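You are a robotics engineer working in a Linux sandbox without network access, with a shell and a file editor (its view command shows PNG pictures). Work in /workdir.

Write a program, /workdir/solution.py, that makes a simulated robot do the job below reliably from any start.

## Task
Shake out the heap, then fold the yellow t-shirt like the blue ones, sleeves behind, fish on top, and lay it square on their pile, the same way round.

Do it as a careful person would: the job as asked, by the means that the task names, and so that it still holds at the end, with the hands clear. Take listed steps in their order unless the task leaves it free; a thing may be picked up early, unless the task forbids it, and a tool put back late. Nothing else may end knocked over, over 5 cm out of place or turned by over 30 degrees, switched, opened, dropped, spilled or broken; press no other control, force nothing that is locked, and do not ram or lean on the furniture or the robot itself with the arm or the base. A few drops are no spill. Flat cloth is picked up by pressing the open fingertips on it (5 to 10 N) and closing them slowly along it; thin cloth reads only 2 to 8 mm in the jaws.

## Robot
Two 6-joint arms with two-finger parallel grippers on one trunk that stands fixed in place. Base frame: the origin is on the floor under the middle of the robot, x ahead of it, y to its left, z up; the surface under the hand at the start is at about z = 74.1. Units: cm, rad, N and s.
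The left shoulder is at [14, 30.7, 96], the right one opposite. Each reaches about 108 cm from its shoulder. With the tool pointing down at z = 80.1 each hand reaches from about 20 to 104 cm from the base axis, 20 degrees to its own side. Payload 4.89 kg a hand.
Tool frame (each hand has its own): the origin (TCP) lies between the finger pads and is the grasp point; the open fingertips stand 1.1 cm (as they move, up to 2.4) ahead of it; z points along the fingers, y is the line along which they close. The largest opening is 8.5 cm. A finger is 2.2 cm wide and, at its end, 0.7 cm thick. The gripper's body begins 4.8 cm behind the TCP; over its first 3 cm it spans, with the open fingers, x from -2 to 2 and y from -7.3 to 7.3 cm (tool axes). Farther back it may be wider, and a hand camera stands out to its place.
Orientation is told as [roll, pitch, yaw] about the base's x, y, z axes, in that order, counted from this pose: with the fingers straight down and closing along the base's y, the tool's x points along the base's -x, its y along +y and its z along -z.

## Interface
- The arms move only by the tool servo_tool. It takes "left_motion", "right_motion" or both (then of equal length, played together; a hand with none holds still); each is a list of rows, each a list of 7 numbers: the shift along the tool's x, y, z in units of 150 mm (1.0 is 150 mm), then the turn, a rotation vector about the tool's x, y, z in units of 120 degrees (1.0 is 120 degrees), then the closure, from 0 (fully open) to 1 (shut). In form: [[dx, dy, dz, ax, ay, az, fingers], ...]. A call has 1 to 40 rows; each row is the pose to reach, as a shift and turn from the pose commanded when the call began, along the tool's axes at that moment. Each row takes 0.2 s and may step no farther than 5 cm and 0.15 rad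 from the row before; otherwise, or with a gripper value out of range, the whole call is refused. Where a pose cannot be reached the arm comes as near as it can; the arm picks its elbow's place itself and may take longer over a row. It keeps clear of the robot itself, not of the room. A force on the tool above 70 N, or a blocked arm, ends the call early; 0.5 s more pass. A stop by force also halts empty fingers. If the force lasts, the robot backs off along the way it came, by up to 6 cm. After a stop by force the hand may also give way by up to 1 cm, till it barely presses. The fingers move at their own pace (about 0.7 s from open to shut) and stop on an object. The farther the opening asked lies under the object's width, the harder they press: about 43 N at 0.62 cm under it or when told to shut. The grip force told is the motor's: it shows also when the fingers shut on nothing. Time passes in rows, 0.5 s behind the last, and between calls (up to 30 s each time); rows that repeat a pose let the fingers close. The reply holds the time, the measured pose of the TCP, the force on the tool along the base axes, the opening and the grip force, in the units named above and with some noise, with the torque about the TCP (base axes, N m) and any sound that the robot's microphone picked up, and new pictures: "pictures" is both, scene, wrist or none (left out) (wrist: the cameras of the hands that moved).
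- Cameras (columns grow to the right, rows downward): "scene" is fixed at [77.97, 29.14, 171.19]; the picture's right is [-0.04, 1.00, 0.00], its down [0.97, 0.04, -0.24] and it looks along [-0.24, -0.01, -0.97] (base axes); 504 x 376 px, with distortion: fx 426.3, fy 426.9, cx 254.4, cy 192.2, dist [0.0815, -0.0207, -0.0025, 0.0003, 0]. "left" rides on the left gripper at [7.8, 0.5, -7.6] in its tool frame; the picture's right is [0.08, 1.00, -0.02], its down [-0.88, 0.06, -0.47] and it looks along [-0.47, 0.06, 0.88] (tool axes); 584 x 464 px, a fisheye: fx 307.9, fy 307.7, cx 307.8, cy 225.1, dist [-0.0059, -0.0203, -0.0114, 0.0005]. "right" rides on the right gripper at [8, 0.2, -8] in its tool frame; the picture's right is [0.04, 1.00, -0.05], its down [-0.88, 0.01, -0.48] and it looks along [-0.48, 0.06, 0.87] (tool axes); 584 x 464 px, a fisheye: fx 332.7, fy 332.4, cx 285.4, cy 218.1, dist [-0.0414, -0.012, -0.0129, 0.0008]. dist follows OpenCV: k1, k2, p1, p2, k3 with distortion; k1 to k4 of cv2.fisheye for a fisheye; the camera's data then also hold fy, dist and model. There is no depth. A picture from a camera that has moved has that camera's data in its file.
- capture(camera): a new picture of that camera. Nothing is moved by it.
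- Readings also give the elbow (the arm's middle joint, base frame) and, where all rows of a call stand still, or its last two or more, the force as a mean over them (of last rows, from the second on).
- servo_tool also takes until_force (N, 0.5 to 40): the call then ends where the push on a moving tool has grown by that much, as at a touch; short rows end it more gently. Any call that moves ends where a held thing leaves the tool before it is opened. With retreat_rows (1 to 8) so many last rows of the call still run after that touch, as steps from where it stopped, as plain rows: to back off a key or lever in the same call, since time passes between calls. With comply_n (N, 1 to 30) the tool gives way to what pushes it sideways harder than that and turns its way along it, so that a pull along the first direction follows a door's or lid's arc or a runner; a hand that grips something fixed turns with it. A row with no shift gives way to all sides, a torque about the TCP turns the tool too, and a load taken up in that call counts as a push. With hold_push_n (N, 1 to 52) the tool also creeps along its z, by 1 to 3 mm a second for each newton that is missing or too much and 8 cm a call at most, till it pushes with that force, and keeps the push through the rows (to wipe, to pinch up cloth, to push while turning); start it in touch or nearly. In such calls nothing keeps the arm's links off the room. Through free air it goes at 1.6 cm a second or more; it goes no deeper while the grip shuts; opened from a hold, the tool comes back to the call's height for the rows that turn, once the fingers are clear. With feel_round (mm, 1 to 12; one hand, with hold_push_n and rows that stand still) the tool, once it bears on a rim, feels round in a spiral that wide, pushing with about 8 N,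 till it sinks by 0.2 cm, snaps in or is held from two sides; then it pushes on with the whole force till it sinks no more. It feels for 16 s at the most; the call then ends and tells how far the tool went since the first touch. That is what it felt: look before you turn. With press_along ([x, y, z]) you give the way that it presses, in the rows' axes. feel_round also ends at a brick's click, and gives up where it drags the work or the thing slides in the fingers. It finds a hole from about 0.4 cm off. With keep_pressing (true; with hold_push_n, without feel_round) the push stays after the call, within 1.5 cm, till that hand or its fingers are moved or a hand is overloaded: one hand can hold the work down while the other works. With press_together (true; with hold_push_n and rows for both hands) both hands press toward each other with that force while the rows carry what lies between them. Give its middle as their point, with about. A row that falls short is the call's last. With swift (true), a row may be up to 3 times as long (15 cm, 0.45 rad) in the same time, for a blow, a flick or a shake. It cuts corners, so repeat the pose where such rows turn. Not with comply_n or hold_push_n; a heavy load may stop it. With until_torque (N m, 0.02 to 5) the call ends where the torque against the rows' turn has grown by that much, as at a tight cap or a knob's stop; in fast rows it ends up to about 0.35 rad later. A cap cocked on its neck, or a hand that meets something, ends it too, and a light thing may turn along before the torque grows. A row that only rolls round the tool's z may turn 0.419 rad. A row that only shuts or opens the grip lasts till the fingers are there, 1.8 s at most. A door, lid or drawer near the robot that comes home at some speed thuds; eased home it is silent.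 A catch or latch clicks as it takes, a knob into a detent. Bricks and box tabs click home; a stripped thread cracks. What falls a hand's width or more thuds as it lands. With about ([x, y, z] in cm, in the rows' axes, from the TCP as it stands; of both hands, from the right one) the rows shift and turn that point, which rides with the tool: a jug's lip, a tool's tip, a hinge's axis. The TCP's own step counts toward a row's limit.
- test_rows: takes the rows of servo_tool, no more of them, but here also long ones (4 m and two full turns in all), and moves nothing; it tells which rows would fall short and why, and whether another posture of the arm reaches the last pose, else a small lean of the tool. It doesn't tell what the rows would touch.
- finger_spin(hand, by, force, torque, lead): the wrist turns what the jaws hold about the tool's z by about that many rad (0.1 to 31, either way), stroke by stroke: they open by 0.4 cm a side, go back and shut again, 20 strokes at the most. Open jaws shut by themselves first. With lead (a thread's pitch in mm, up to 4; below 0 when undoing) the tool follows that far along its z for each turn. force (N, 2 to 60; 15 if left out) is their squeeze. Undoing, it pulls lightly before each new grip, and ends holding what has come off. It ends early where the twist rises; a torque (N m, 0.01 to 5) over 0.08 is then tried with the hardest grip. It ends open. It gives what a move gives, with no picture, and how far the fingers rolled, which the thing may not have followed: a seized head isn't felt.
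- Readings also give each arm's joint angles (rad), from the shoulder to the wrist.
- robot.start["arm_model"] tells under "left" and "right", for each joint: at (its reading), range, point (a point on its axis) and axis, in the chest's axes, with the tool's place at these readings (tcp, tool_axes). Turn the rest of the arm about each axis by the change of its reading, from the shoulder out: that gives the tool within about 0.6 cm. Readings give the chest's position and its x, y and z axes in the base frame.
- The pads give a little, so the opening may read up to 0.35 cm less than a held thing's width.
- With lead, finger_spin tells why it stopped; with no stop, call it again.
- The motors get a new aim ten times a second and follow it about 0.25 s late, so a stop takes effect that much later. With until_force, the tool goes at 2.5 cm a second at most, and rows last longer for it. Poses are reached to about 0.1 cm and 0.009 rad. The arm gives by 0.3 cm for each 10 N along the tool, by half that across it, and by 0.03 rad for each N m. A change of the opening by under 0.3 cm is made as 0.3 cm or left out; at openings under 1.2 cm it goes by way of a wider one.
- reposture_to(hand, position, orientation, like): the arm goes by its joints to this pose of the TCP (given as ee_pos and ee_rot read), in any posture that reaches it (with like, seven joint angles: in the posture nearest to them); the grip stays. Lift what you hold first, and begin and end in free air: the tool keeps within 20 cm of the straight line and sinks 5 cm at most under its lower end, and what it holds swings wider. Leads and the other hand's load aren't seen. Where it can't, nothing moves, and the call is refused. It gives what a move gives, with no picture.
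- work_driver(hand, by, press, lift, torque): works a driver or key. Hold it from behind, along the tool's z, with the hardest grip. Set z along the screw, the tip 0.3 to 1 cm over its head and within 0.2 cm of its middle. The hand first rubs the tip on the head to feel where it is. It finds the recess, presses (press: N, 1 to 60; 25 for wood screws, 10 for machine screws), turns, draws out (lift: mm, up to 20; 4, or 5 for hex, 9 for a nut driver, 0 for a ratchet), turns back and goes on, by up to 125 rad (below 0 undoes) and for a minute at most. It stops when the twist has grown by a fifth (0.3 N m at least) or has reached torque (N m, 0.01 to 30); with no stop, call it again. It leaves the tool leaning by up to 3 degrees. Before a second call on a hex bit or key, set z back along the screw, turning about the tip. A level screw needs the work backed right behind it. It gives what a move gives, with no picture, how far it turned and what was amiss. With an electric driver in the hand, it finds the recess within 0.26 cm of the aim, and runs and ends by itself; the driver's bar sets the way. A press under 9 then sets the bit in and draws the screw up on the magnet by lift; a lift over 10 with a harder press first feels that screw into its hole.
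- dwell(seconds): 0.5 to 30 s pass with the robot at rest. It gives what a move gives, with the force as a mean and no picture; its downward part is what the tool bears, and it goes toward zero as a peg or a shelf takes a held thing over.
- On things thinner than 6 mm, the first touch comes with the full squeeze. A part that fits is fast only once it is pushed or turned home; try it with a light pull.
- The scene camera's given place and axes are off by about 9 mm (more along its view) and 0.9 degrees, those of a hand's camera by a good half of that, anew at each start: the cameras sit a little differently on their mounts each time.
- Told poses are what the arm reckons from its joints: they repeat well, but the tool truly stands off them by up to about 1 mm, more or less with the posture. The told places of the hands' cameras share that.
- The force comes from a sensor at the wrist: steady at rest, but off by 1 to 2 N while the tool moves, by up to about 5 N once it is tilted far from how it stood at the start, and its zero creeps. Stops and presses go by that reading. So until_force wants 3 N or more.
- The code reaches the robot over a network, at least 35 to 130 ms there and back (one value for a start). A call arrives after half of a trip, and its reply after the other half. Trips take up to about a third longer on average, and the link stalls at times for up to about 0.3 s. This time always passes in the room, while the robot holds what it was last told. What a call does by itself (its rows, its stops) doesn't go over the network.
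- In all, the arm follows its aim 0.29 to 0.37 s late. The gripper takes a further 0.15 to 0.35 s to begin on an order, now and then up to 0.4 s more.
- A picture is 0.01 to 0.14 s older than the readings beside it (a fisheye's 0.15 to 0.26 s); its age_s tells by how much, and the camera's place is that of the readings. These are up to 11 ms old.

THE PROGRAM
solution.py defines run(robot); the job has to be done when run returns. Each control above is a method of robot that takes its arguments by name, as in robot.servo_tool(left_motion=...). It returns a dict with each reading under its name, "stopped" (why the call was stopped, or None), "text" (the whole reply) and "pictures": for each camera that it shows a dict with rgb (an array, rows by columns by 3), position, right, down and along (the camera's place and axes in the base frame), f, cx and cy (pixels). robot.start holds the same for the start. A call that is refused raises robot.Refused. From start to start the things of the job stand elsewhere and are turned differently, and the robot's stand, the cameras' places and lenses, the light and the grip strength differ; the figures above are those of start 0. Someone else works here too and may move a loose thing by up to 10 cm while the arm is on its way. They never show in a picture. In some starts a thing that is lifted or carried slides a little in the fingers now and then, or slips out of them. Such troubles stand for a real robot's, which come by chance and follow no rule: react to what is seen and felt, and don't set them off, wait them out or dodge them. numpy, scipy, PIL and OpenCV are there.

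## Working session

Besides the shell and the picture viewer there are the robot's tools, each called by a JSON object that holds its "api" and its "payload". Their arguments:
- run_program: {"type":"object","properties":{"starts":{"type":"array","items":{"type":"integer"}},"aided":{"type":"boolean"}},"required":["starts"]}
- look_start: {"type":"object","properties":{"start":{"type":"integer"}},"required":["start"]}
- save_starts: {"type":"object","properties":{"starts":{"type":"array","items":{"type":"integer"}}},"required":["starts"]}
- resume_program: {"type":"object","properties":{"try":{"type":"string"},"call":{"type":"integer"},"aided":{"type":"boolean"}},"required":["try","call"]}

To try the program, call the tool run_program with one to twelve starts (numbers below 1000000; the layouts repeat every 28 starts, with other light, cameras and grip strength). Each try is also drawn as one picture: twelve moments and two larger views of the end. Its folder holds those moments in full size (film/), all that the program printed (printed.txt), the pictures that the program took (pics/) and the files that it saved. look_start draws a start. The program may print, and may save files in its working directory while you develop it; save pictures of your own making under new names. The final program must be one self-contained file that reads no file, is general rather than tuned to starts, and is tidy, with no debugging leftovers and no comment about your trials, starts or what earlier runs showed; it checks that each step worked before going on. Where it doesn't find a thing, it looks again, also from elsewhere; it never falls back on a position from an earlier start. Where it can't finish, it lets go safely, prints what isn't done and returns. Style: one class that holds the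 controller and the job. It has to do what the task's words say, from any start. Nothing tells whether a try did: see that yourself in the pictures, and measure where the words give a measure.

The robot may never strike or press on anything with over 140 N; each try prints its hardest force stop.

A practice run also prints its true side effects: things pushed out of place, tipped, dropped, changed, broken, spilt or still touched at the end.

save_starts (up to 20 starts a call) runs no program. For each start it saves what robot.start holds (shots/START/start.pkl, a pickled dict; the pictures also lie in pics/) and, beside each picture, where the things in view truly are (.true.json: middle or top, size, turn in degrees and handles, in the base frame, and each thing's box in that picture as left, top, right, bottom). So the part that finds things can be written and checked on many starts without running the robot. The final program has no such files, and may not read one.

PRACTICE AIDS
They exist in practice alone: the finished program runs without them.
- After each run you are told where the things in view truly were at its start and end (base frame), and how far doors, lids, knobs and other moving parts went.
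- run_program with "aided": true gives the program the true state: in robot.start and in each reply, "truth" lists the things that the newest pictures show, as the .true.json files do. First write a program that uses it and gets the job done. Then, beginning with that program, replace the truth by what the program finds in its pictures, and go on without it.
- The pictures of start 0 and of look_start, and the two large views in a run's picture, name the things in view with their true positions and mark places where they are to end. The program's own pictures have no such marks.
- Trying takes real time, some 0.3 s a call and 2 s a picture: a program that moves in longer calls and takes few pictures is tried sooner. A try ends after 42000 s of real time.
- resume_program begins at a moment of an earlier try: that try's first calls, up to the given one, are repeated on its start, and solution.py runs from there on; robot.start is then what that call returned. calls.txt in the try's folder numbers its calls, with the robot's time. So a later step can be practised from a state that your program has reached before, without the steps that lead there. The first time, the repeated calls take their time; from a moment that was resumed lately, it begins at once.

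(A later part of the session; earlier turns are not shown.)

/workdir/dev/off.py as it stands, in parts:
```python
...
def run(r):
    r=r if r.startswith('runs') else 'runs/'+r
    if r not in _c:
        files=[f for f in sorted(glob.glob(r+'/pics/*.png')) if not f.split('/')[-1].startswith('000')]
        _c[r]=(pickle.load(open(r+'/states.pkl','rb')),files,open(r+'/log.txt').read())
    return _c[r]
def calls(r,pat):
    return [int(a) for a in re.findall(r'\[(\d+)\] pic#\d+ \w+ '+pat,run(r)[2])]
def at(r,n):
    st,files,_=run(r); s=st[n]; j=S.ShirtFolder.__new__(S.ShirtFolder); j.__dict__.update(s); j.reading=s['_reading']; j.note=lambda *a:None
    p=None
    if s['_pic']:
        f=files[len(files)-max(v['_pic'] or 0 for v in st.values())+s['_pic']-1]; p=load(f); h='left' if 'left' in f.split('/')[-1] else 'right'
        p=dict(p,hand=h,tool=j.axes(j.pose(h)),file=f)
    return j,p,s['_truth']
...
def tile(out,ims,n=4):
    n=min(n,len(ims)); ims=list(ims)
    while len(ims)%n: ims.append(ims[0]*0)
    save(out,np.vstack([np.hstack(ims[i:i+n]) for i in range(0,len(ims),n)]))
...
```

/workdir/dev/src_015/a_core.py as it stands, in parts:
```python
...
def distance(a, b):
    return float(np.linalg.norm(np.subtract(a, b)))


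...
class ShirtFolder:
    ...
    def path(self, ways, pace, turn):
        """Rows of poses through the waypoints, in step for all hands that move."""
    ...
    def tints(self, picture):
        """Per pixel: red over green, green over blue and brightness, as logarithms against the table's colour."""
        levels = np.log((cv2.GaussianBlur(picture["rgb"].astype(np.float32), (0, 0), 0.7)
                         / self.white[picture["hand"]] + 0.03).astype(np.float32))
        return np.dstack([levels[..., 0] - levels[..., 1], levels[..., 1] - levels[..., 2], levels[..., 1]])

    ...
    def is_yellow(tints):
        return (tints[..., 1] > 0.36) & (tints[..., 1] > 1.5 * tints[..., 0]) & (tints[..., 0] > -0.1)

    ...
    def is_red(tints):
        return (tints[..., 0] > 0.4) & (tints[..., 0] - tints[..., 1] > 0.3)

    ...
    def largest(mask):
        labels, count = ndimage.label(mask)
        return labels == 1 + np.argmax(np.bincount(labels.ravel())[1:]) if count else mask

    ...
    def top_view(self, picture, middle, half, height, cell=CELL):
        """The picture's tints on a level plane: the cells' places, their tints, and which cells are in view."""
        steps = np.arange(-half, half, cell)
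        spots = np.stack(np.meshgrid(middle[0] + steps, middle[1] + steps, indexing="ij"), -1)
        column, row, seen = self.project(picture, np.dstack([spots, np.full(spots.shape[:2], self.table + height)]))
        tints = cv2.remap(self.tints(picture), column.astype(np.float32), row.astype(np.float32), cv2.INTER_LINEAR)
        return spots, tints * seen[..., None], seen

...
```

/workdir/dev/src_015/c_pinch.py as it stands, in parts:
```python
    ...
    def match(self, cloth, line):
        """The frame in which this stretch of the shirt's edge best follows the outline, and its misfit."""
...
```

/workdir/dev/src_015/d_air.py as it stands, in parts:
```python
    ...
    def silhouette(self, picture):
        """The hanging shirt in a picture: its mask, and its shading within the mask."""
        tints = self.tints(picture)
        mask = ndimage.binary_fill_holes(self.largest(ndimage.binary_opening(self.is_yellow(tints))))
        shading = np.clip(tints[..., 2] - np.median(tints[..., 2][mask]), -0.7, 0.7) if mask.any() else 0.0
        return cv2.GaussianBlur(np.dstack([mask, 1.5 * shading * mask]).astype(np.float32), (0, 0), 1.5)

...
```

View /workdir/v/a.png

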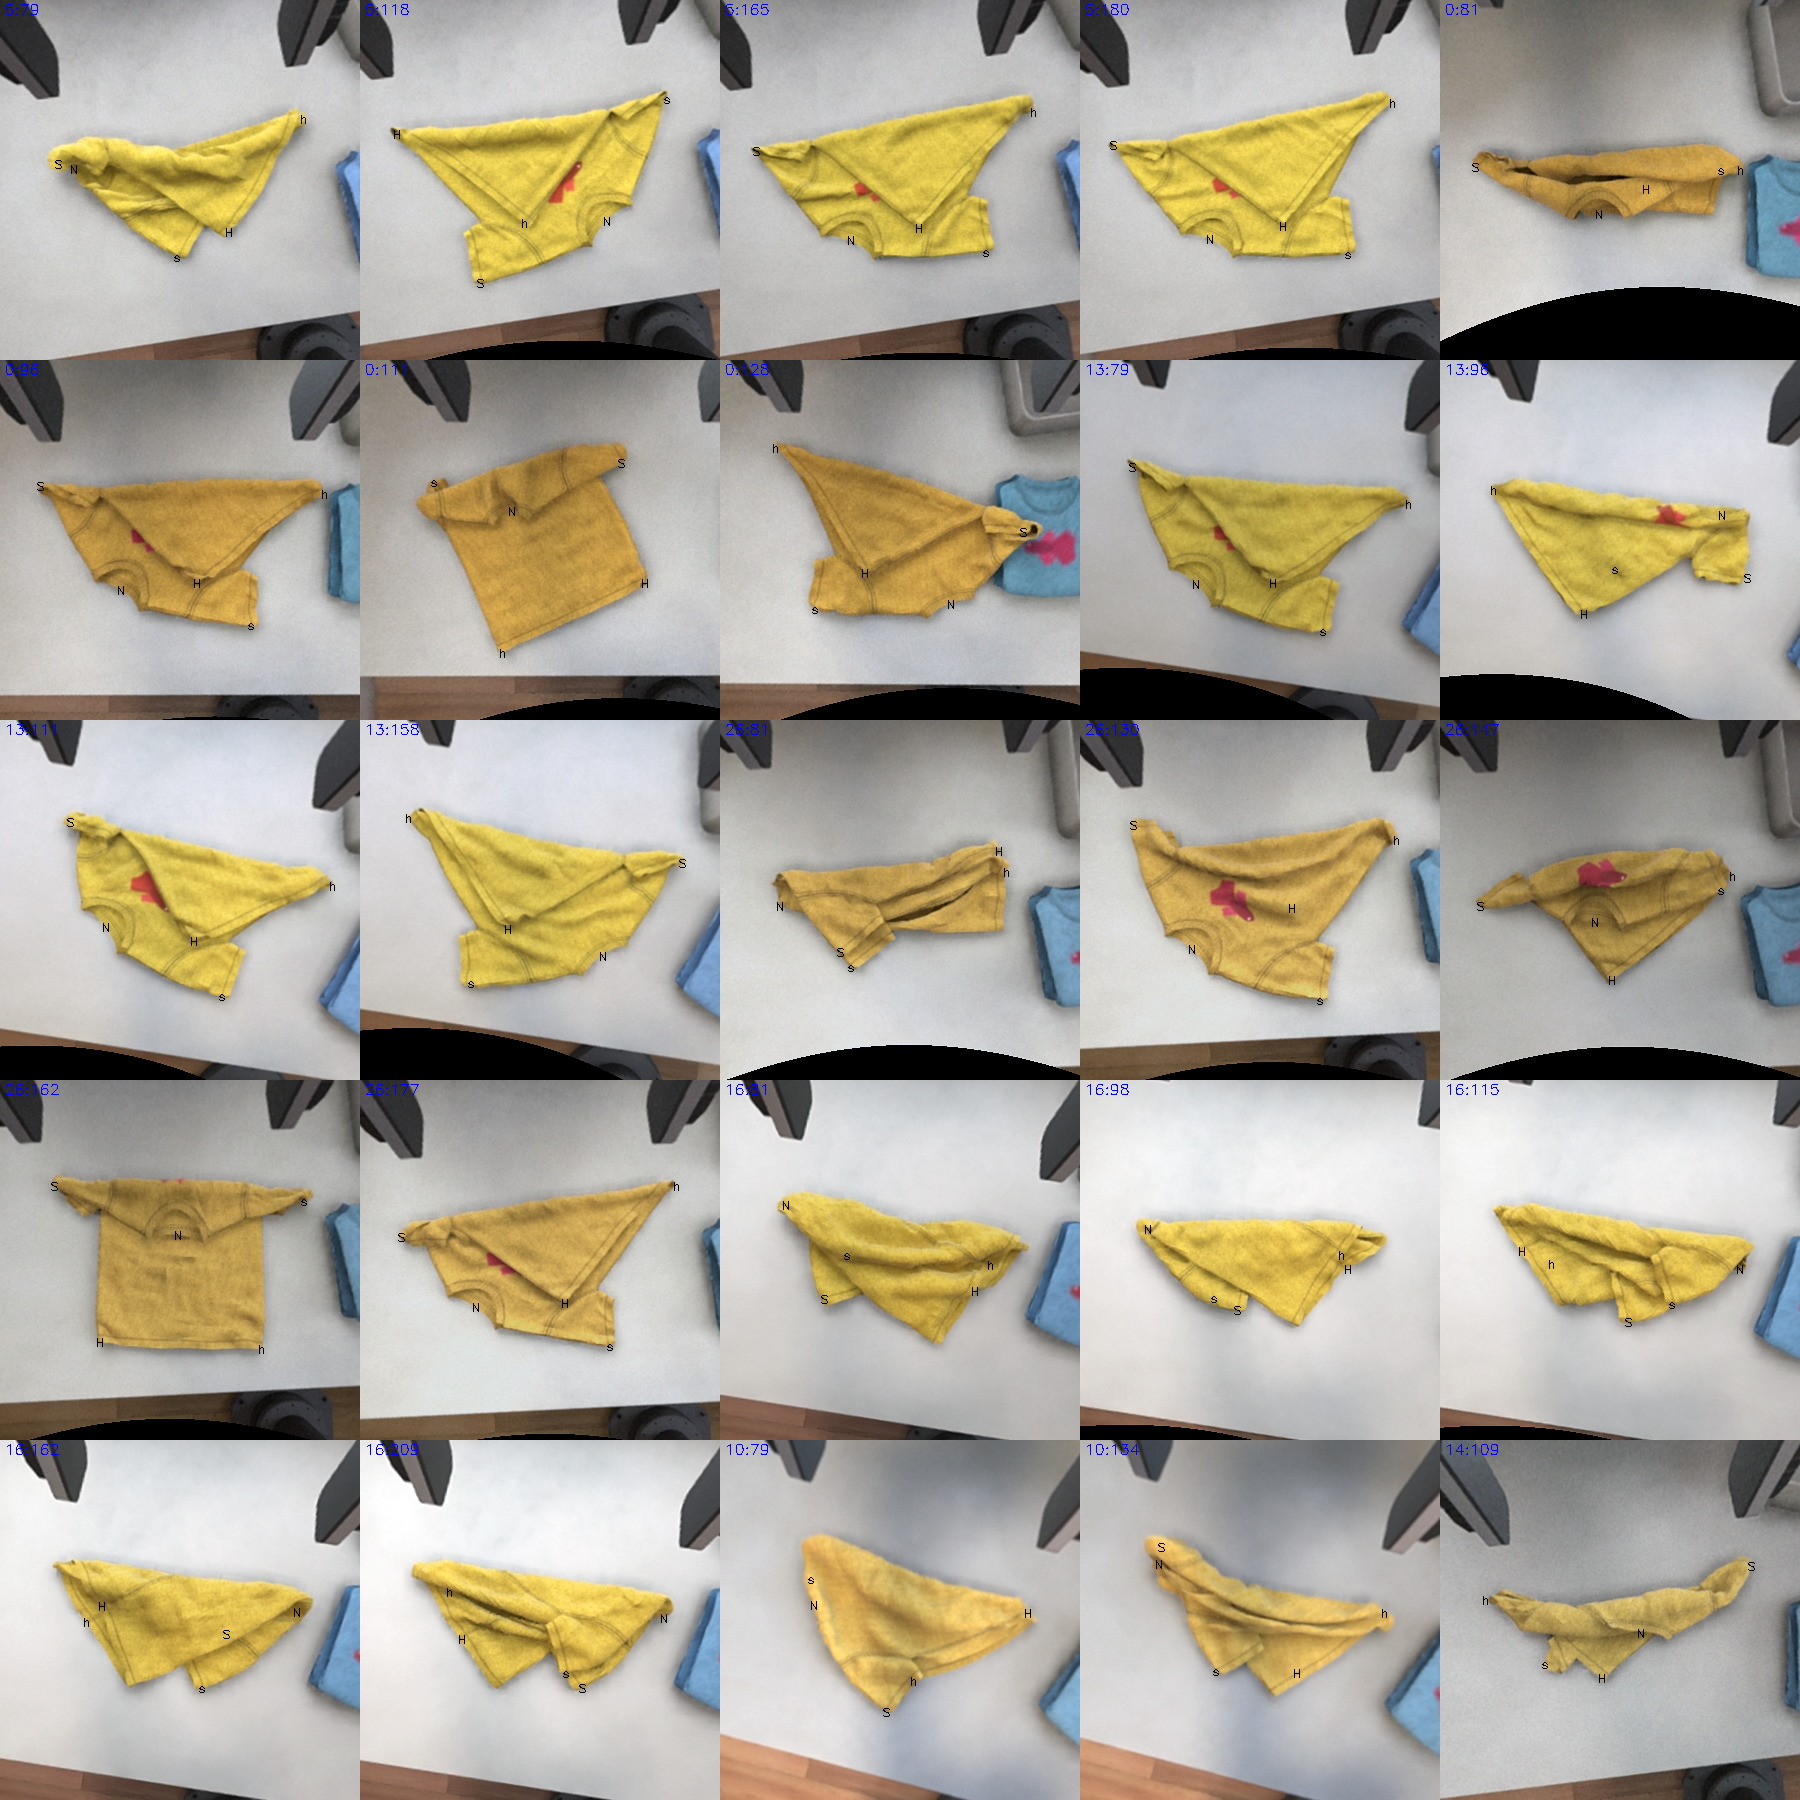

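```bash
cd /workdir && cat > dev/chain.py <<'E'
from off import *
def lab(t,p,rad=6.5):
    d=[(S.distance(q,p),n) for q,n in zip(t['own_corners']+[t['neck']],'hHSsN')]
    d.sort(); a=''.join(n for x,n in d if x<rad+(2.5 if n=='N' else 0)); return a or '(%s%d)'%(d[0][1],d[0][0])
for r in sorted(glob.glob(sys.argv[1]),key=lambda r:int(r.split('start')[1])):
    st,files,log=run(r); out=[]; n=0; seen=False; last=None
    for l in log.split('\n'):
        m=re.match(r'\[(\d+)\]',l)
        if m: n=int(m[1])
        m=re.match(r'\[\d+\] pic#\d+ (\w+) take_lowest',l)
        if m and not seen and st[n]['_truth']:
            h='left' if m[1]=='right' else 'right'; t=st[n]['_truth']; p=st[n]['_reading'][h+'_ee_pos']; seen=True
            z=sorted((round(p[2]-q[2]),k) for q,k in zip(t['own_corners']+[t['neck']],'hHSsN'))[::-1][:2]
            out.append(h[0].upper()+':'+lab(t,p)+'['+','.join(f'{k}{v}' for v,k in z)+']')
        if l.startswith('span'): out.append('%.0f'%float(l.split()[1])); seen=False
        if 'let_go<lay_away' in l: last=st[n-1]['_reading']
        if l.startswith('LOOK'):
            w=l.split(); t=st[n]['_truth']
            if last and t: out.append('=> '+lab(t,last['left_ee_pos'],9)+'/'+lab(t,last['right_ee_pos'],9)+f' t{w[6]} a{w[10] if len(w)>10 else ""} '+('FISH' if 'True' in l else '')+'\n   ')
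            last=None
    print(r[5:],'\n   ',*out)
E
python3 dev/chain.py 'runs/015*'; python3 dev/chain.py 'runs/010*'
```

```text
015_start0 
    L:(N12)[s27,N12] 25 R:s[S42,H42] 41 L:S[h43,s41] 40 R:h[S44,N35] 42 L:S[h44,s42] 42 => (N51)/(s50) t1.26 a473 
    L:S[h52,s50] 50 => (N48)/(s46) t0.32 a907 FISH
    L:s[S50,H49] 48 => (h47)/(H46) t1.01 a1026 
    L:h[S49,N44] 48 => (s48)/(S41) t0.35 a893 
   
015_start3 
    L:(N17)[S23,H23] 23 R:S[h44,s36] 43 L:h[S43,N35] 42 R:S[h45,s39] 46 => (H47)/(N46) t0.91 a847 
    L:h[S49,N45] 49 => (s47)/(N46) t0.4 a928 
   
015_start5 
    L:N[h34,H31] 33 R:h[S40,N39] 41 L:NS[h44,H32] 44 R:h[S45,N44] 43 L:SN[h42,H28] 42 => (S48)/(H49) t1.24 a644 
    L:(H15)[s38,h29] 37 R:s[H44,S40] 44 L:H[s51,N45] 51 => (S48)/(N47) t0.32 a980 FISH
    L:N[h49,H46] 48 R:h[S50,N42] 48 L:S[h46,s40] 45 R:h[S47,N40] 45 L:S[h52,s49] 51 => (N49)/(s47) t0.29 a948 FISH
    L:S[h53,s50] 52 => (N48)/(s47) t0.3 a953 FISH
    L:h[S54,N46] 52
015_start10 
    L:N[H46,h37] 45 R:H[s43,N37] 39 L:N[H44,h41] 46 R:H[N42,s41] 41 L:(s8)[H40,S32] 41 => (N48)/(h49) t0.8 a766 
    L:(S20)[s32,h32] 37 R:h[N46,S41] 44 L:N[h39,H34] 43 R:h[N45,S43] 43 L:NS[h42,H31] 41 => (s48)/(H48) t1.32 a586 
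    L:s[H51,S48] 50 => (N47)/(S48) t0.32 a917 
    L:S[h33,H33] 32
015_start13 
    L:N[h31,H27] 31 R:h[S45,N37] 43 L:N[h42,H32] 41 R:h[S44,N37] 43 L:S[h50,s47] 48 => (N48)/(s45) t0.29 a938 FISH
    L:h[S52,N45] 50 => (H48)/(S48) t1.27 a743 FISH
    L:S[h52,s47] 50 => (N49)/(s47) t0.28 a878 FISH
    L:s[S49,H47] 47 R:S[h47,s41] 45 L:h[S46,N40] 45 R:S[h46,s42] 43 L:h[S44,N38] 43 => (s46)/(N47) t0.29 a964 
   
015_start14 
    L:(N17)[s28,h28] 30 R:h[S50,N44] 35 R:S[h48,s45] 46 L:hs[S44,N20] 45 R:S[h49,s44] 47 => (s47)/(N50) t1.19 a408 
    L:N[h27,S25] 26 R:h[S46,N41] 45 L:S[h47,s44] 47 => (N47)/(s48) t0.45 a975 FISH
    L:s[H51,S50] 50 => (N47)/(S48) t0.31 a938 
   
015_start16 
    L:(S14)[h40,s34] 41 R:h[N42,S38] 41 L:N[H41,h39] 42 R:h[N41,S32] 39 L:N[H37,h35] 39 => (S46)/(H48) t1.4 a701 
    L:N[H46,h43] 50 => (s48)/(h52) t1.15 a584 
    L:(H11)[N49,s42] 49 => (H50)/(s47) t1.11 a633 
    L:(H10)[N48,s43] 48 R:Ns[H38,h31] 40 L:(H11)[N47,s41] 46 R:N[h41,H37] 44 L:h[N43,s36] 43 => (h48)/(s48) t1.13 a731 
    L:(H13)[N49,s41] 48 R:N[h37,H36] 44 L:(h7)[N46,S39] 45 R:N[H36,h34] 41 L:h[N43,S35] 43 => (H48)/(S47) t1.37 a692 
   
015_start17 
    L:(N11)[h29,H27] 27 R:Hh[N38,s31] 38 L:N[H39,h38] 37 R:hH[N36,S32] 38 L:N[h40,H38] 39 => (S47)/(h51) t1.36 a584 
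    L:N[h52,H48] 50 L:(s14)[S30,N23] 29 R:S[h46,s42] 45 L:h[S50,N41] 48 => (s48)/(N47) t0.51 a914 
   
015_start20 
    L:(S12)[s30,h29] 29 R:s[H46,S43] 44 L:H[s45,N40] 43 R:s[H42,S40] 40 L:H[s46,N41] 46 => (S47)/(N47) t0.39 a1118 FISH
    L:s[H53,S51] 52 => (N50)/(S48) t0.29 a983 
   
015_start21 
    L:(S14)[h25,H22] 25 R:hH[N38,S32] 39 L:N[h42,H39] 41 R:h[S44,N41] 42 L:S[h46,s43] 45 => (N46)/(s47) t0.28 a1068 FISH
    L:h[S53,N47] 51 => (s49)/(N48) t0.38 a873 
    L:h[S52,N46] 52 => (s48)/(N47) t0.22 a885 
    L:(N11)[h36,H35] 34 R:hH[N34,s30] 35 L:N[H41,h38] 39 R:H[s48,N40] 45 L:s[H46,S38]
015_start26 
    L:(N15)[h25,s22] 23 R:Hh[N37,S29] 37 L:N[h41,H38] 39 R:hH[N37,S29] 37 L:N[h42,H39] 40 => (S47)/(h50) t1.47 a579 
    L:N[h45,H44] 44 R:h[S48,N41] 47 L:S[h45,s35] 43 R:h[S45,N40] 43 L:S[h46,s43] 44 => (N47)/(s47) t0.31 a1014 FISH
    L:S[h53,s50] 50 => (S50)/(s49) t1.07 a611 FISH
    L:S[h53,s50] 50 => (H46)/(h47) t1.08 a1047 
    L:S[h51,s48] 49 => (N48)/(s47) t0.33 a862 FISH
    L:s[S50,H50] 48
015_start27 
    L:(N10)[h33,H25] 32 R:h[S43,N39] 43 L:S[h51,s47] 49 => (N48)/(s47) t0.29 a1086 FISH
    L:h[S51,N46] 51 => (s48)/(N47) t0.27 a952 
   
010_start0 
    L:(H12)[s27,N12] 25 R:s[H42,S41] 40 => (S46)/(N46) t0.36 a958 FISH
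    L:(s6)[H48,S41] 47 => (s45)/(S51) t0.57 a741 
    L:H[s48,N45] 48 => (S48)/(N48) t0.45 a853 FISH
    L:s[H49,S44] 46 => (N48)/(H46) t0.88 a823 
    L:S[s50,h50] 48 => (N48)/(s46) t0.34 a918 FISH
    L:s[H48,S42] 46 => (N47)/(S48) t0.41 a889 
    L:h[S50,N44]
010_start2 
    L:(H20)[s28,N26] 28 R:s[H45,S44] 44 => (S47)/(N47) t0.37 a1054 FISH
    L:s[H50,S44] 49 => (N46)/(S51) t0.29 a827 
   
010_start3 
    L:(N16)[S20,h19] 19 R:S[h43,s36] 42 => (s47)/(N47) t0.66 a720 
    L:h[S46,N44] 46 => (h45)/(N48) t0.27 a997 
   
010_start5 
    L:N[h28,s22] 28 R:h[S43,N40] 43 => (N48)/(H49) t0.74 a845 FISH
    L:s[H49,S43] 49 => (N47)/(S49) t0.37 a834 
    L:h[S52,N45] 52 => (s48)/(N49) t0.75 a848 
    L:S[h54,s49] 52 => (N49)/(s48) t0.28 a966 FISH
    L:s[H49,S42] 48 => (N48)/(S48) t0.54 a825 
    L:s[H51,S49] 51 => (N47)/(S47) t0.31 a963 
   
010_start6 
    L:(H10)[N32,S30] 31 R:Ns[H39,h31] 38 L:H[s51,N44] 49 => (h49)/(N48) t1.2 a833 
    L:S[s41,H33] 41 => (H47)/(h45) t1.07 a1074 
    L:S[h51,s48] 49 => (N47)/(s48) t0.29 a914 FISH
    L:s[H48,S40] 47 => (N47)/(S48) t0.55 a816 
    L:s[H53,S47] 50 => (N47)/(S47) t0.45 a853 
   
010_start9 
    L:(N10)[h32,H30] 32 R:h[S46,N38] 44 => (S47)/(H48) t1.42 a753 
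    L:S[h52,s47] 51 => (N49)/(s47) t0.38 a892 FISH
    L:s[H48,S42] 47 => (N46)/(S48) t0.3 a862 
    L:S[h52,s49] 51 => (N48)/(s48) t0.42 a850 FISH
    L:s[H48,S42] 47 => (N46)/(h48) t0.31 a862 
    L:h[S52,N45] 50 => (s48)/(N47) t0.29 a1046 
   
010_start13 
    L:N[h32,H27] 31 R:h[S45,N36] 43 => (N47)/(s46) t0.47 a882 
    L:s[H47,S42] 46 => (N48)/(S48) t0.82 a809 
    L:S[h51,s50] 50 => (S50)/(h51) t1.12 a504 FISH
    L:h[S51,N46] 50 => (s48)/(N49) t0.4 a817 
   
010_start15 
    L:N[h26,H20] 25 R:h[S43,N35] 40 L:(S11)[h49,s37] 48 => (N48)/(H48) t1.01 a816 
    L:s[H50,S49] 48 => (h47)/(H47) t1.14 a1057 
    L:s[S44,H44] 45 => (h46)/(H47) t1.13 a1094 
    L:S[h53,s48] 51 => (N48)/(s47) t0.45 a882 
    L:s[H47,S41] 45 => (N47)/(S47) t0.69 a852 
    L:s[H52,S49] 50 => (N46)/(S48) t0.54 a1023 
   
010_start18 
    L:(H19)[S27,s23] 25 R:S[h44,s41] 42 => (s46)/(N46) t0.5 a931 
    L:(N9)[H48,h42] 47 => (s46)/(h51) t1.29 a658 FISH
    L:(N9)[H46,h40] 47 => (s47)/(h49) t1.22 a723 FISH
    L:H[s48,N44] 47
010_start19 
    L:(N10)[s29,h17] 29 R:s[H44,S41] 44 => (S47)/(N46) t0.33 a965 FISH
    L:s[H49,S44] 47 => (N46)/(S49) t0.87 a796 
    L:s[H48,S42] 48 => (N47)/(S50) t0.91 a787 
    L:H[s49,N46] 49 => (S47)/(N47) t0.3 a964 FISH
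    L:s[H50,S44] 49 => (N45)/(S52) t0.88 a700 
    L:S[s49,h49] 50 => (N48)/(s47) t0.21 a990 FISH
    L:s[H48,S41] 47 => (N47)/(S48) t0.52 a824 
    L:s[H51,S48] 50 => (N47)/(S48) t0.39 a1009 
   
010_start21 
    L:(N15)[h25,H25] 25 R:hH[N37,S31] 37 L:N[h45,H42] 46 => (S47)/(H46) t1.34 a616 
    L:H[s49,N45] 47 => (S50)/(N47) t0.49 a753 FISH
    L:(s8)[H46,S38] 46 => (N47)/(h48) t0.99 a792 
    L:H[s50,N46] 48 => (h49)/(N49) t1.35 a535 
    L:h[S52,N45] 50 => (s49)/(N46) t0.48 a786 
   
010_start26 
    L:(N15)[h26,S24] 25 R:HSh[s30,N18] 31 L:N[H43,h33] 42 => (N47)/(h47) t1.0 a838 
    L:S[h51,s49] 49 => (N49)/(s47) t0.47 a906 FISH
    L:s[H48,S44] 47 => (N47)/(S49) t0.37 a934 
    L:h[S48,N43] 46 => (s48)/(N47) t0.32 a1014 
   
```

```bash
cd /workdir && p(){ grep -A$3 -E "^\[$2\] " runs/015_start$1/log.txt | cut -c1-260; echo; }; p 5 80 5; p 10 80 4; p 17 94 8; p 26 186 5; p 14 40 30
```

```text
[80] pinch<take_edge rows=11 t=152.2 real=1925 | l [69.9, 77.3, 84.2] Fz 1.2 gap 4.0 
[81] pinch<take_edge rows=13 t=155.6 real=1969 | l [69.6, 75.3, 77.6] Fz 0.1 gap 0.0 
[82] set_jaws<put_down rows=1 t=157.1 real=1995 | l [69.6, 75.2, 77.6] Fz 1.2 gap 5.08 
[83] put_down<shake_out rows=4 t=158.7 real=2010 | l [69.7, 75.4, 95.7] Fz 1.2 gap 5.12 
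[84] find_cloth<take_heap rows=9 t=161.2 real=2012 | l [68.6, 53.2, 117.6] Fz 0.7 gap 8.52 | r [48.0, -50.0, 105.7] Fz 0.7 gap 8.36 
[85] pic#30 left find_cloth<take_heap ([[77.2, 29.7, 73.9], [55.9, 43.9, 73.9], [68.8, 74.9, 74.2], [51.2, 53.4, 74.2]], [68.0, 72.2, 74.9], 0.43)

[80] pinch<take_edge rows=11 t=146.4 real=1530 | l [96.4, 54.6, 83.6] Fz 0.4 gap 3.98 
[81] pinch<take_edge rows=13 t=149.7 real=1581 | l [95.2, 52.8, 77.0] Fz -0.2 gap 0.0 
[82] set_jaws<put_down rows=1 t=151.2 real=1606 | l [95.1, 52.8, 77.1] Fz -0.1 gap 5.11 
[83] put_down<shake_out rows=4 t=152.8 real=1625 | l [95.2, 53.1, 95.1] Fz -0.5 gap 5.11 
[84] find_cloth<take_heap rows=9 t=155.3 real=1626 | l [81.8, 36.1, 116.3] Fz 0.5 gap 8.46 | r [48.0, -50.0, 105.1] Fz 0.5 gap 8.31 

[94] take_lowest<hang_by_two_ends rows=3 t=171.2 real=2119 | r [47.7, 4.9, 99.7] Fz 0.6 gap 8.46 
[95] pic#34 right take_lowest<hang_by_two_ends ([[62.1, 27.4, 95.4], [62.0, 19.6, 99.1], [70.9, 17.5, 124.6], [68.3, 18.8, 113.7]], [65.3, 20.7, 139.9], 0.1)
[96] take_lowest<hang_by_two_ends rows=3 t=172.6 real=2130 | r [58.2, -0.6, 99.8] Fz 2.0 gap 8.46 
[97] pic#35 right take_lowest<hang_by_two_ends ([[62.1, 27.5, 95.4], [61.9, 19.7, 99.1], [70.8, 17.4, 124.6], [68.3, 18.8, 113.7]], [65.3, 20.7, 139.9], 0.1)
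tip right [63.3 27.3 97.8] -0.3479505896017314
[98] take_lowest<hang_by_two_ends rows=17 t=176.9 real=2164 | r [63.7, 27.5, 97.7] Fz -0.1 gap 0.27 
span 49.52118031711278
[99] lay_away<shake_out rows=13 t=179.3 real=2197 | l [54.3, 47.0, 132.5] Fz -0.1 gap 0.0 | r [58.7, 20.1, 110.7] Fz -0.3 gap 0.27 STOP stopped in row 8 (left hand): the held thing left the tool; the commanded pose is now the measured one
[100] set_jaws<put_down rows=1 t=180.9 real=2216 | l [54.3, 47.0, 132.5] Fz -0.2 gap 5.11 

[186] take_lowest<hang_by_two_ends rows=16 t=384.5 real=5159 | r [70.0, 22.3, 99.0] Fz 3.4 gap 0.16 
span 48.04105431815584
[187] lay_away<shake_out rows=14 t=388.1 real=5229 | l [52.0, 75.6, 120.8] Fz -0.4 gap 0.23 | r [55.1, 25.1, 120.8] Fz 0.7 gap 0.0 
[188] set_jaws<put_down rows=1 t=389.9 real=5259 | r [55.0, 25.1, 120.7] Fz 0.8 gap 5.07 
[189] put_down<lay_away rows=1 t=390.9 real=5276 | r [54.4, 24.4, 120.7] Fz 1.0 gap 5.07 
[190] put_down<lay_away rows=17 t=395.1 real=5340 | r [48.2, -50.1, 106.9] Fz 0.7 gap 8.35 

[40] pic#16 right take_lowest<hang_by_two_ends ([[73.2, 22.2, 119.2], [65.3, 19.0, 125.7], [64.1, 26.0, 127.9], [65.8, 16.3, 118.9]], [59.5, 21.8, 129.8], 0.12)
tip right [ 73.9  21.  118.9] 0.4338965290983278
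[41] take_lowest<hang_by_two_ends rows=18 t=71.0 real=313 | r [74.0, 21.3, 119.0] Fz -3.6 gap 0.17 
span 29.982042959078022
[42] hand_over<hang_by_two_ends rows=6 t=72.8 real=341 | l [61.2, 39.0, 129.9] Fz 0.6 gap 0.53 | r [58.2, 17.8, 129.7] Fz -2.2 gap 0.17 
[43] hand_over<hang_by_two_ends rows=17 t=76.9 real=386 | l [73.3, 44.7, 103.9] Fz -1.1 gap 8.51 | r [61.6, 21.6, 144.8] Fz -2.3 gap 0.17 
[44] pic#17 left take_lowest<hang_by_two_ends ([[61.8, 21.8, 145.2], [62.7, 16.8, 117.3], [71.5, 22.3, 95.2], [60.9, 24.3, 111.9]], [64.9, 18.6, 101.1], 0.1)
[45] take_lowest<hang_by_two_ends rows=4 t=78.6 real=405 | l [62.9, 47.0, 96.7] Fz 0.0 gap 8.51 
[46] pic#18 left take_lowest<hang_by_two_ends ([[61.8, 21.8, 145.2], [62.4, 18.8, 116.9], [69.6, 25.2, 95.0], [60.2, 27.2, 112.1]], [64.0, 22.4, 100.7], 0.1)
[47] take_lowest<hang_by_two_ends rows=3 t=80.2 real=421 | l [52.4, 44.7, 101.3] Fz -0.2 gap 8.51 
[48] pic#19 left take_lowest<hang_by_two_ends ([[61.7, 21.8, 145.2], [63.3, 18.4, 116.9], [70.1, 24.3, 95.0], [60.5, 26.2, 111.9]], [64.8, 21.4, 100.8], 0.1)
tip left [62.2 34.6 98.5] -0.30747079304109004
[49] take_lowest<hang_by_two_ends rows=12 t=83.4 real=453 | l [62.4, 34.3, 98.6] Fz -0.2 gap 0.0 
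[50] take_lowest<hang_by_two_ends rows=4 t=84.8 real=470 | l [57.4, 47.8, 98.4] Fz 0.0 gap 8.51 
[51] take_lowest<hang_by_two_ends rows=17 t=88.9 real=512 | l [63.3, 34.3, 98.5] Fz -0.5 gap 0.0 
[52] take_lowest<hang_by_two_ends rows=4 t=90.5 real=530 | l [51.1, 38.4, 98.5] Fz -0.5 gap 8.51 
    TEXT ["left hand out of reach, approached as far as the arm can: row 4 (row 4: the arm would meet the robot's body; short by 2.4 cm and 0.017 rad)"]
[53] take_lowest<hang_by_two_ends rows=4 t=92.2 real=556 | l [52.4, 44.7, 98.0] Fz 0.4 gap 8.51 
[54] pic#20 left take_lowest<hang_by_two_ends ([[61.8, 21.8, 145.2], [63.1, 18.3, 117.0], [70.5, 24.4, 95.1], [60.6, 25.9, 112.0]], [64.5, 20.8, 100.9], 0.1)
[55] take_lowest<hang_by_two_ends rows=3 t=93.5 real=578 | l [62.9, 47.0, 97.8] Fz 0.1 gap 8.51 
[56] pic#21 left take_lowest<hang_by_two_ends ([[61.8, 21.8, 145.2], [63.1, 18.1, 117.0], [70.6, 24.2, 95.1], [60.6, 25.8, 111.9]], [64.6, 20.7, 100.8], 0.1)
[57] take_lowest<hang_by_two_ends rows=3 t=94.9 real=598 | l [73.3, 44.6, 100.8] Fz -0.8 gap 8.51 
[58] pic#22 left take_lowest<hang_by_two_ends ([[61.8, 21.8, 145.2], [63.3, 18.0, 117.0], [70.7, 24.2, 95.1], [60.7, 25.8, 111.9]], [64.7, 20.6, 100.9], 0.1)
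tip left [62.5 37.5 98.2] -0.31361915252251454
[59] take_lowest<hang_by_two_ends rows=17 t=99.1 real=656 | l [62.6, 37.1, 98.1] Fz 0.0 gap 0.0 
[60] take_lowest<hang_by_two_ends rows=4 t=100.5 real=674 | l [57.9, 50.8, 98.2] Fz -0.3 gap 8.51 
[61] take_lowest<hang_by_two_ends rows=18 t=104.8 real=739 | l [63.5, 37.1, 98.2] Fz -0.9 gap 0.0 
[62] take_lowest<hang_by_two_ends rows=4 t=106.2 real=762 | l [51.1, 41.2, 98.1] Fz -0.5 gap 8.48 
    TEXT ["left hand out of reach, approached as far as the arm can: row 4 (row 4: the arm would meet the robot's body; short by 2.0 cm and 0.017 rad)"]
[63] put_down<shake_out rows=9 t=108.9 real=802 | l [51.0, 72.0, 109.8] Fz -0.6 gap 8.48 
[64] put_down<shake_out rows=15 t=112.8 real=879 | r [61.8, 32.8, 87.9] Fz -0.2 gap 0.17 
```

```bash
cd /workdir && cat > /tmp/a.py <<'E'
import sys; sys.path.insert(0,'/workdir/dev')
from off import *
r='015_start14'; ims=[];ms=[]
for c in (44,46,48):
    j,p,t=at(r,c); ti=j.tints(p); im=p['rgb'].copy(); ims.append(im)
    m=im.copy(); m[j.silhouette(p)[...,0]>.5]=(255,0,255); ms.append(m)
tile('v/a.png',ims+ms,3)
E
python3 /tmp/a.py
```

```text
(no output)
```

View /workdir/v/a.png

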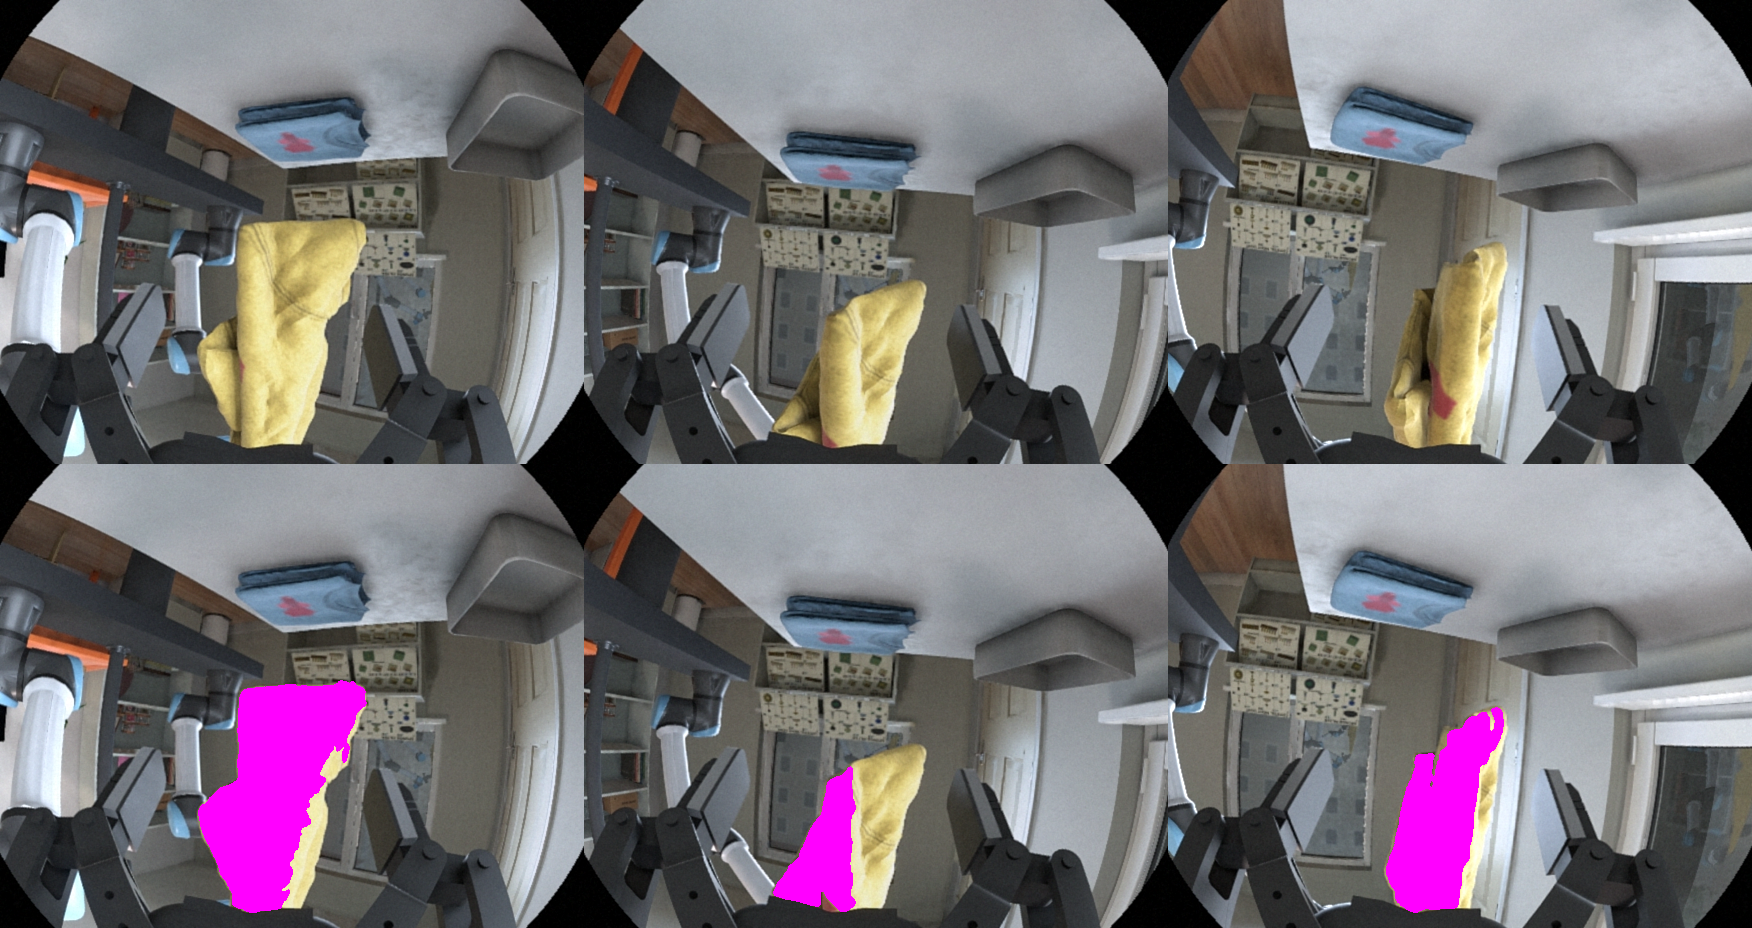

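```bash
cd /workdir && cat > /tmp/a.py <<'E'
import sys; sys.path.insert(0,'/workdir/dev')
from off import *
from scipy import ndimage
ims=[]
for s in (14,21,20,26,0,27,17,3):
  r=f'015_start{s}'
  J,_,t=at(r,calls(r,'find_cloth')[0])
  for hand in ('left',):
    im=np.full((400,440,3),255,'u1'); im2=im.copy()
    c=[c for c in calls(r,'survey')[:2] if at(r,c)[1]['hand']==hand][0]; p=at(r,c)[1]
    sp,ti,seen=J.top_view(p,np.array(t['centre'][:2]),12,2.0); y=np.median(ti[ndimage.binary_erosion(J.is_yellow(ti),iterations=3)],0)
    P=[at(r,c)[1] for c in calls(r,'take_lowest')[:15]]; P=[p for p in P if p['hand']==hand]+[at(r,c)[1] for c in calls(r,'find_cloth')[:4]]
    for k in (0,1):
      for p in P:
        ti=J.tints(p); m=ndimage.binary_fill_holes(ndimage.binary_closing(J.is_yellow(ti)&(ti[...,1]-ti[...,0]>.6*(y[1]-y[0])),iterations=4)); m=J.largest(m)
        q=ti[ndimage.binary_erosion(m,iterations=2)&~ndimage.binary_dilation(J.is_red(ti),iterations=4)][::3] if k else ti[~ndimage.binary_dilation(m,iterations=9)][::5]
        for I,x in ((im,(q[:,2]+3)*120),(im2,(q[:,0]+.2)*500)):
            u=np.clip(x,0,439).astype(int); v=np.clip(350-q[:,1]/y[1]*200,0,399).astype(int); I[v,u]=(255,160,0) if k else (0,0,255)
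    for I in(im,im2):
        for f in (0,.5,1): cv2.line(I,(0,int(350-200*f)),(440,int(350-200*f)),(0,0,0))
    cv2.line(im,(360,0),(360,400),(0,0,0));cv2.line(im,(240,0),(240,400),(0,0,0)); cv2.line(im2,(100,0),(100,400),(0,0,0)); cv2.line(im2,(100,350),(int(100+2*y[0]*500),-50),(0,0,0)); cv2.line(im2,(100,350),(int(100+2*y[1]/1.5*500),-50),(255,0,0))
    cv2.putText(im,f'{s} {hand} {y.round(2)}',(4,14),0,.5,(0,0,0)); ims+=[im,im2]
tile('v/a.png',ims,4)
E
python3 /tmp/a.py
```

```text
(no output)
```

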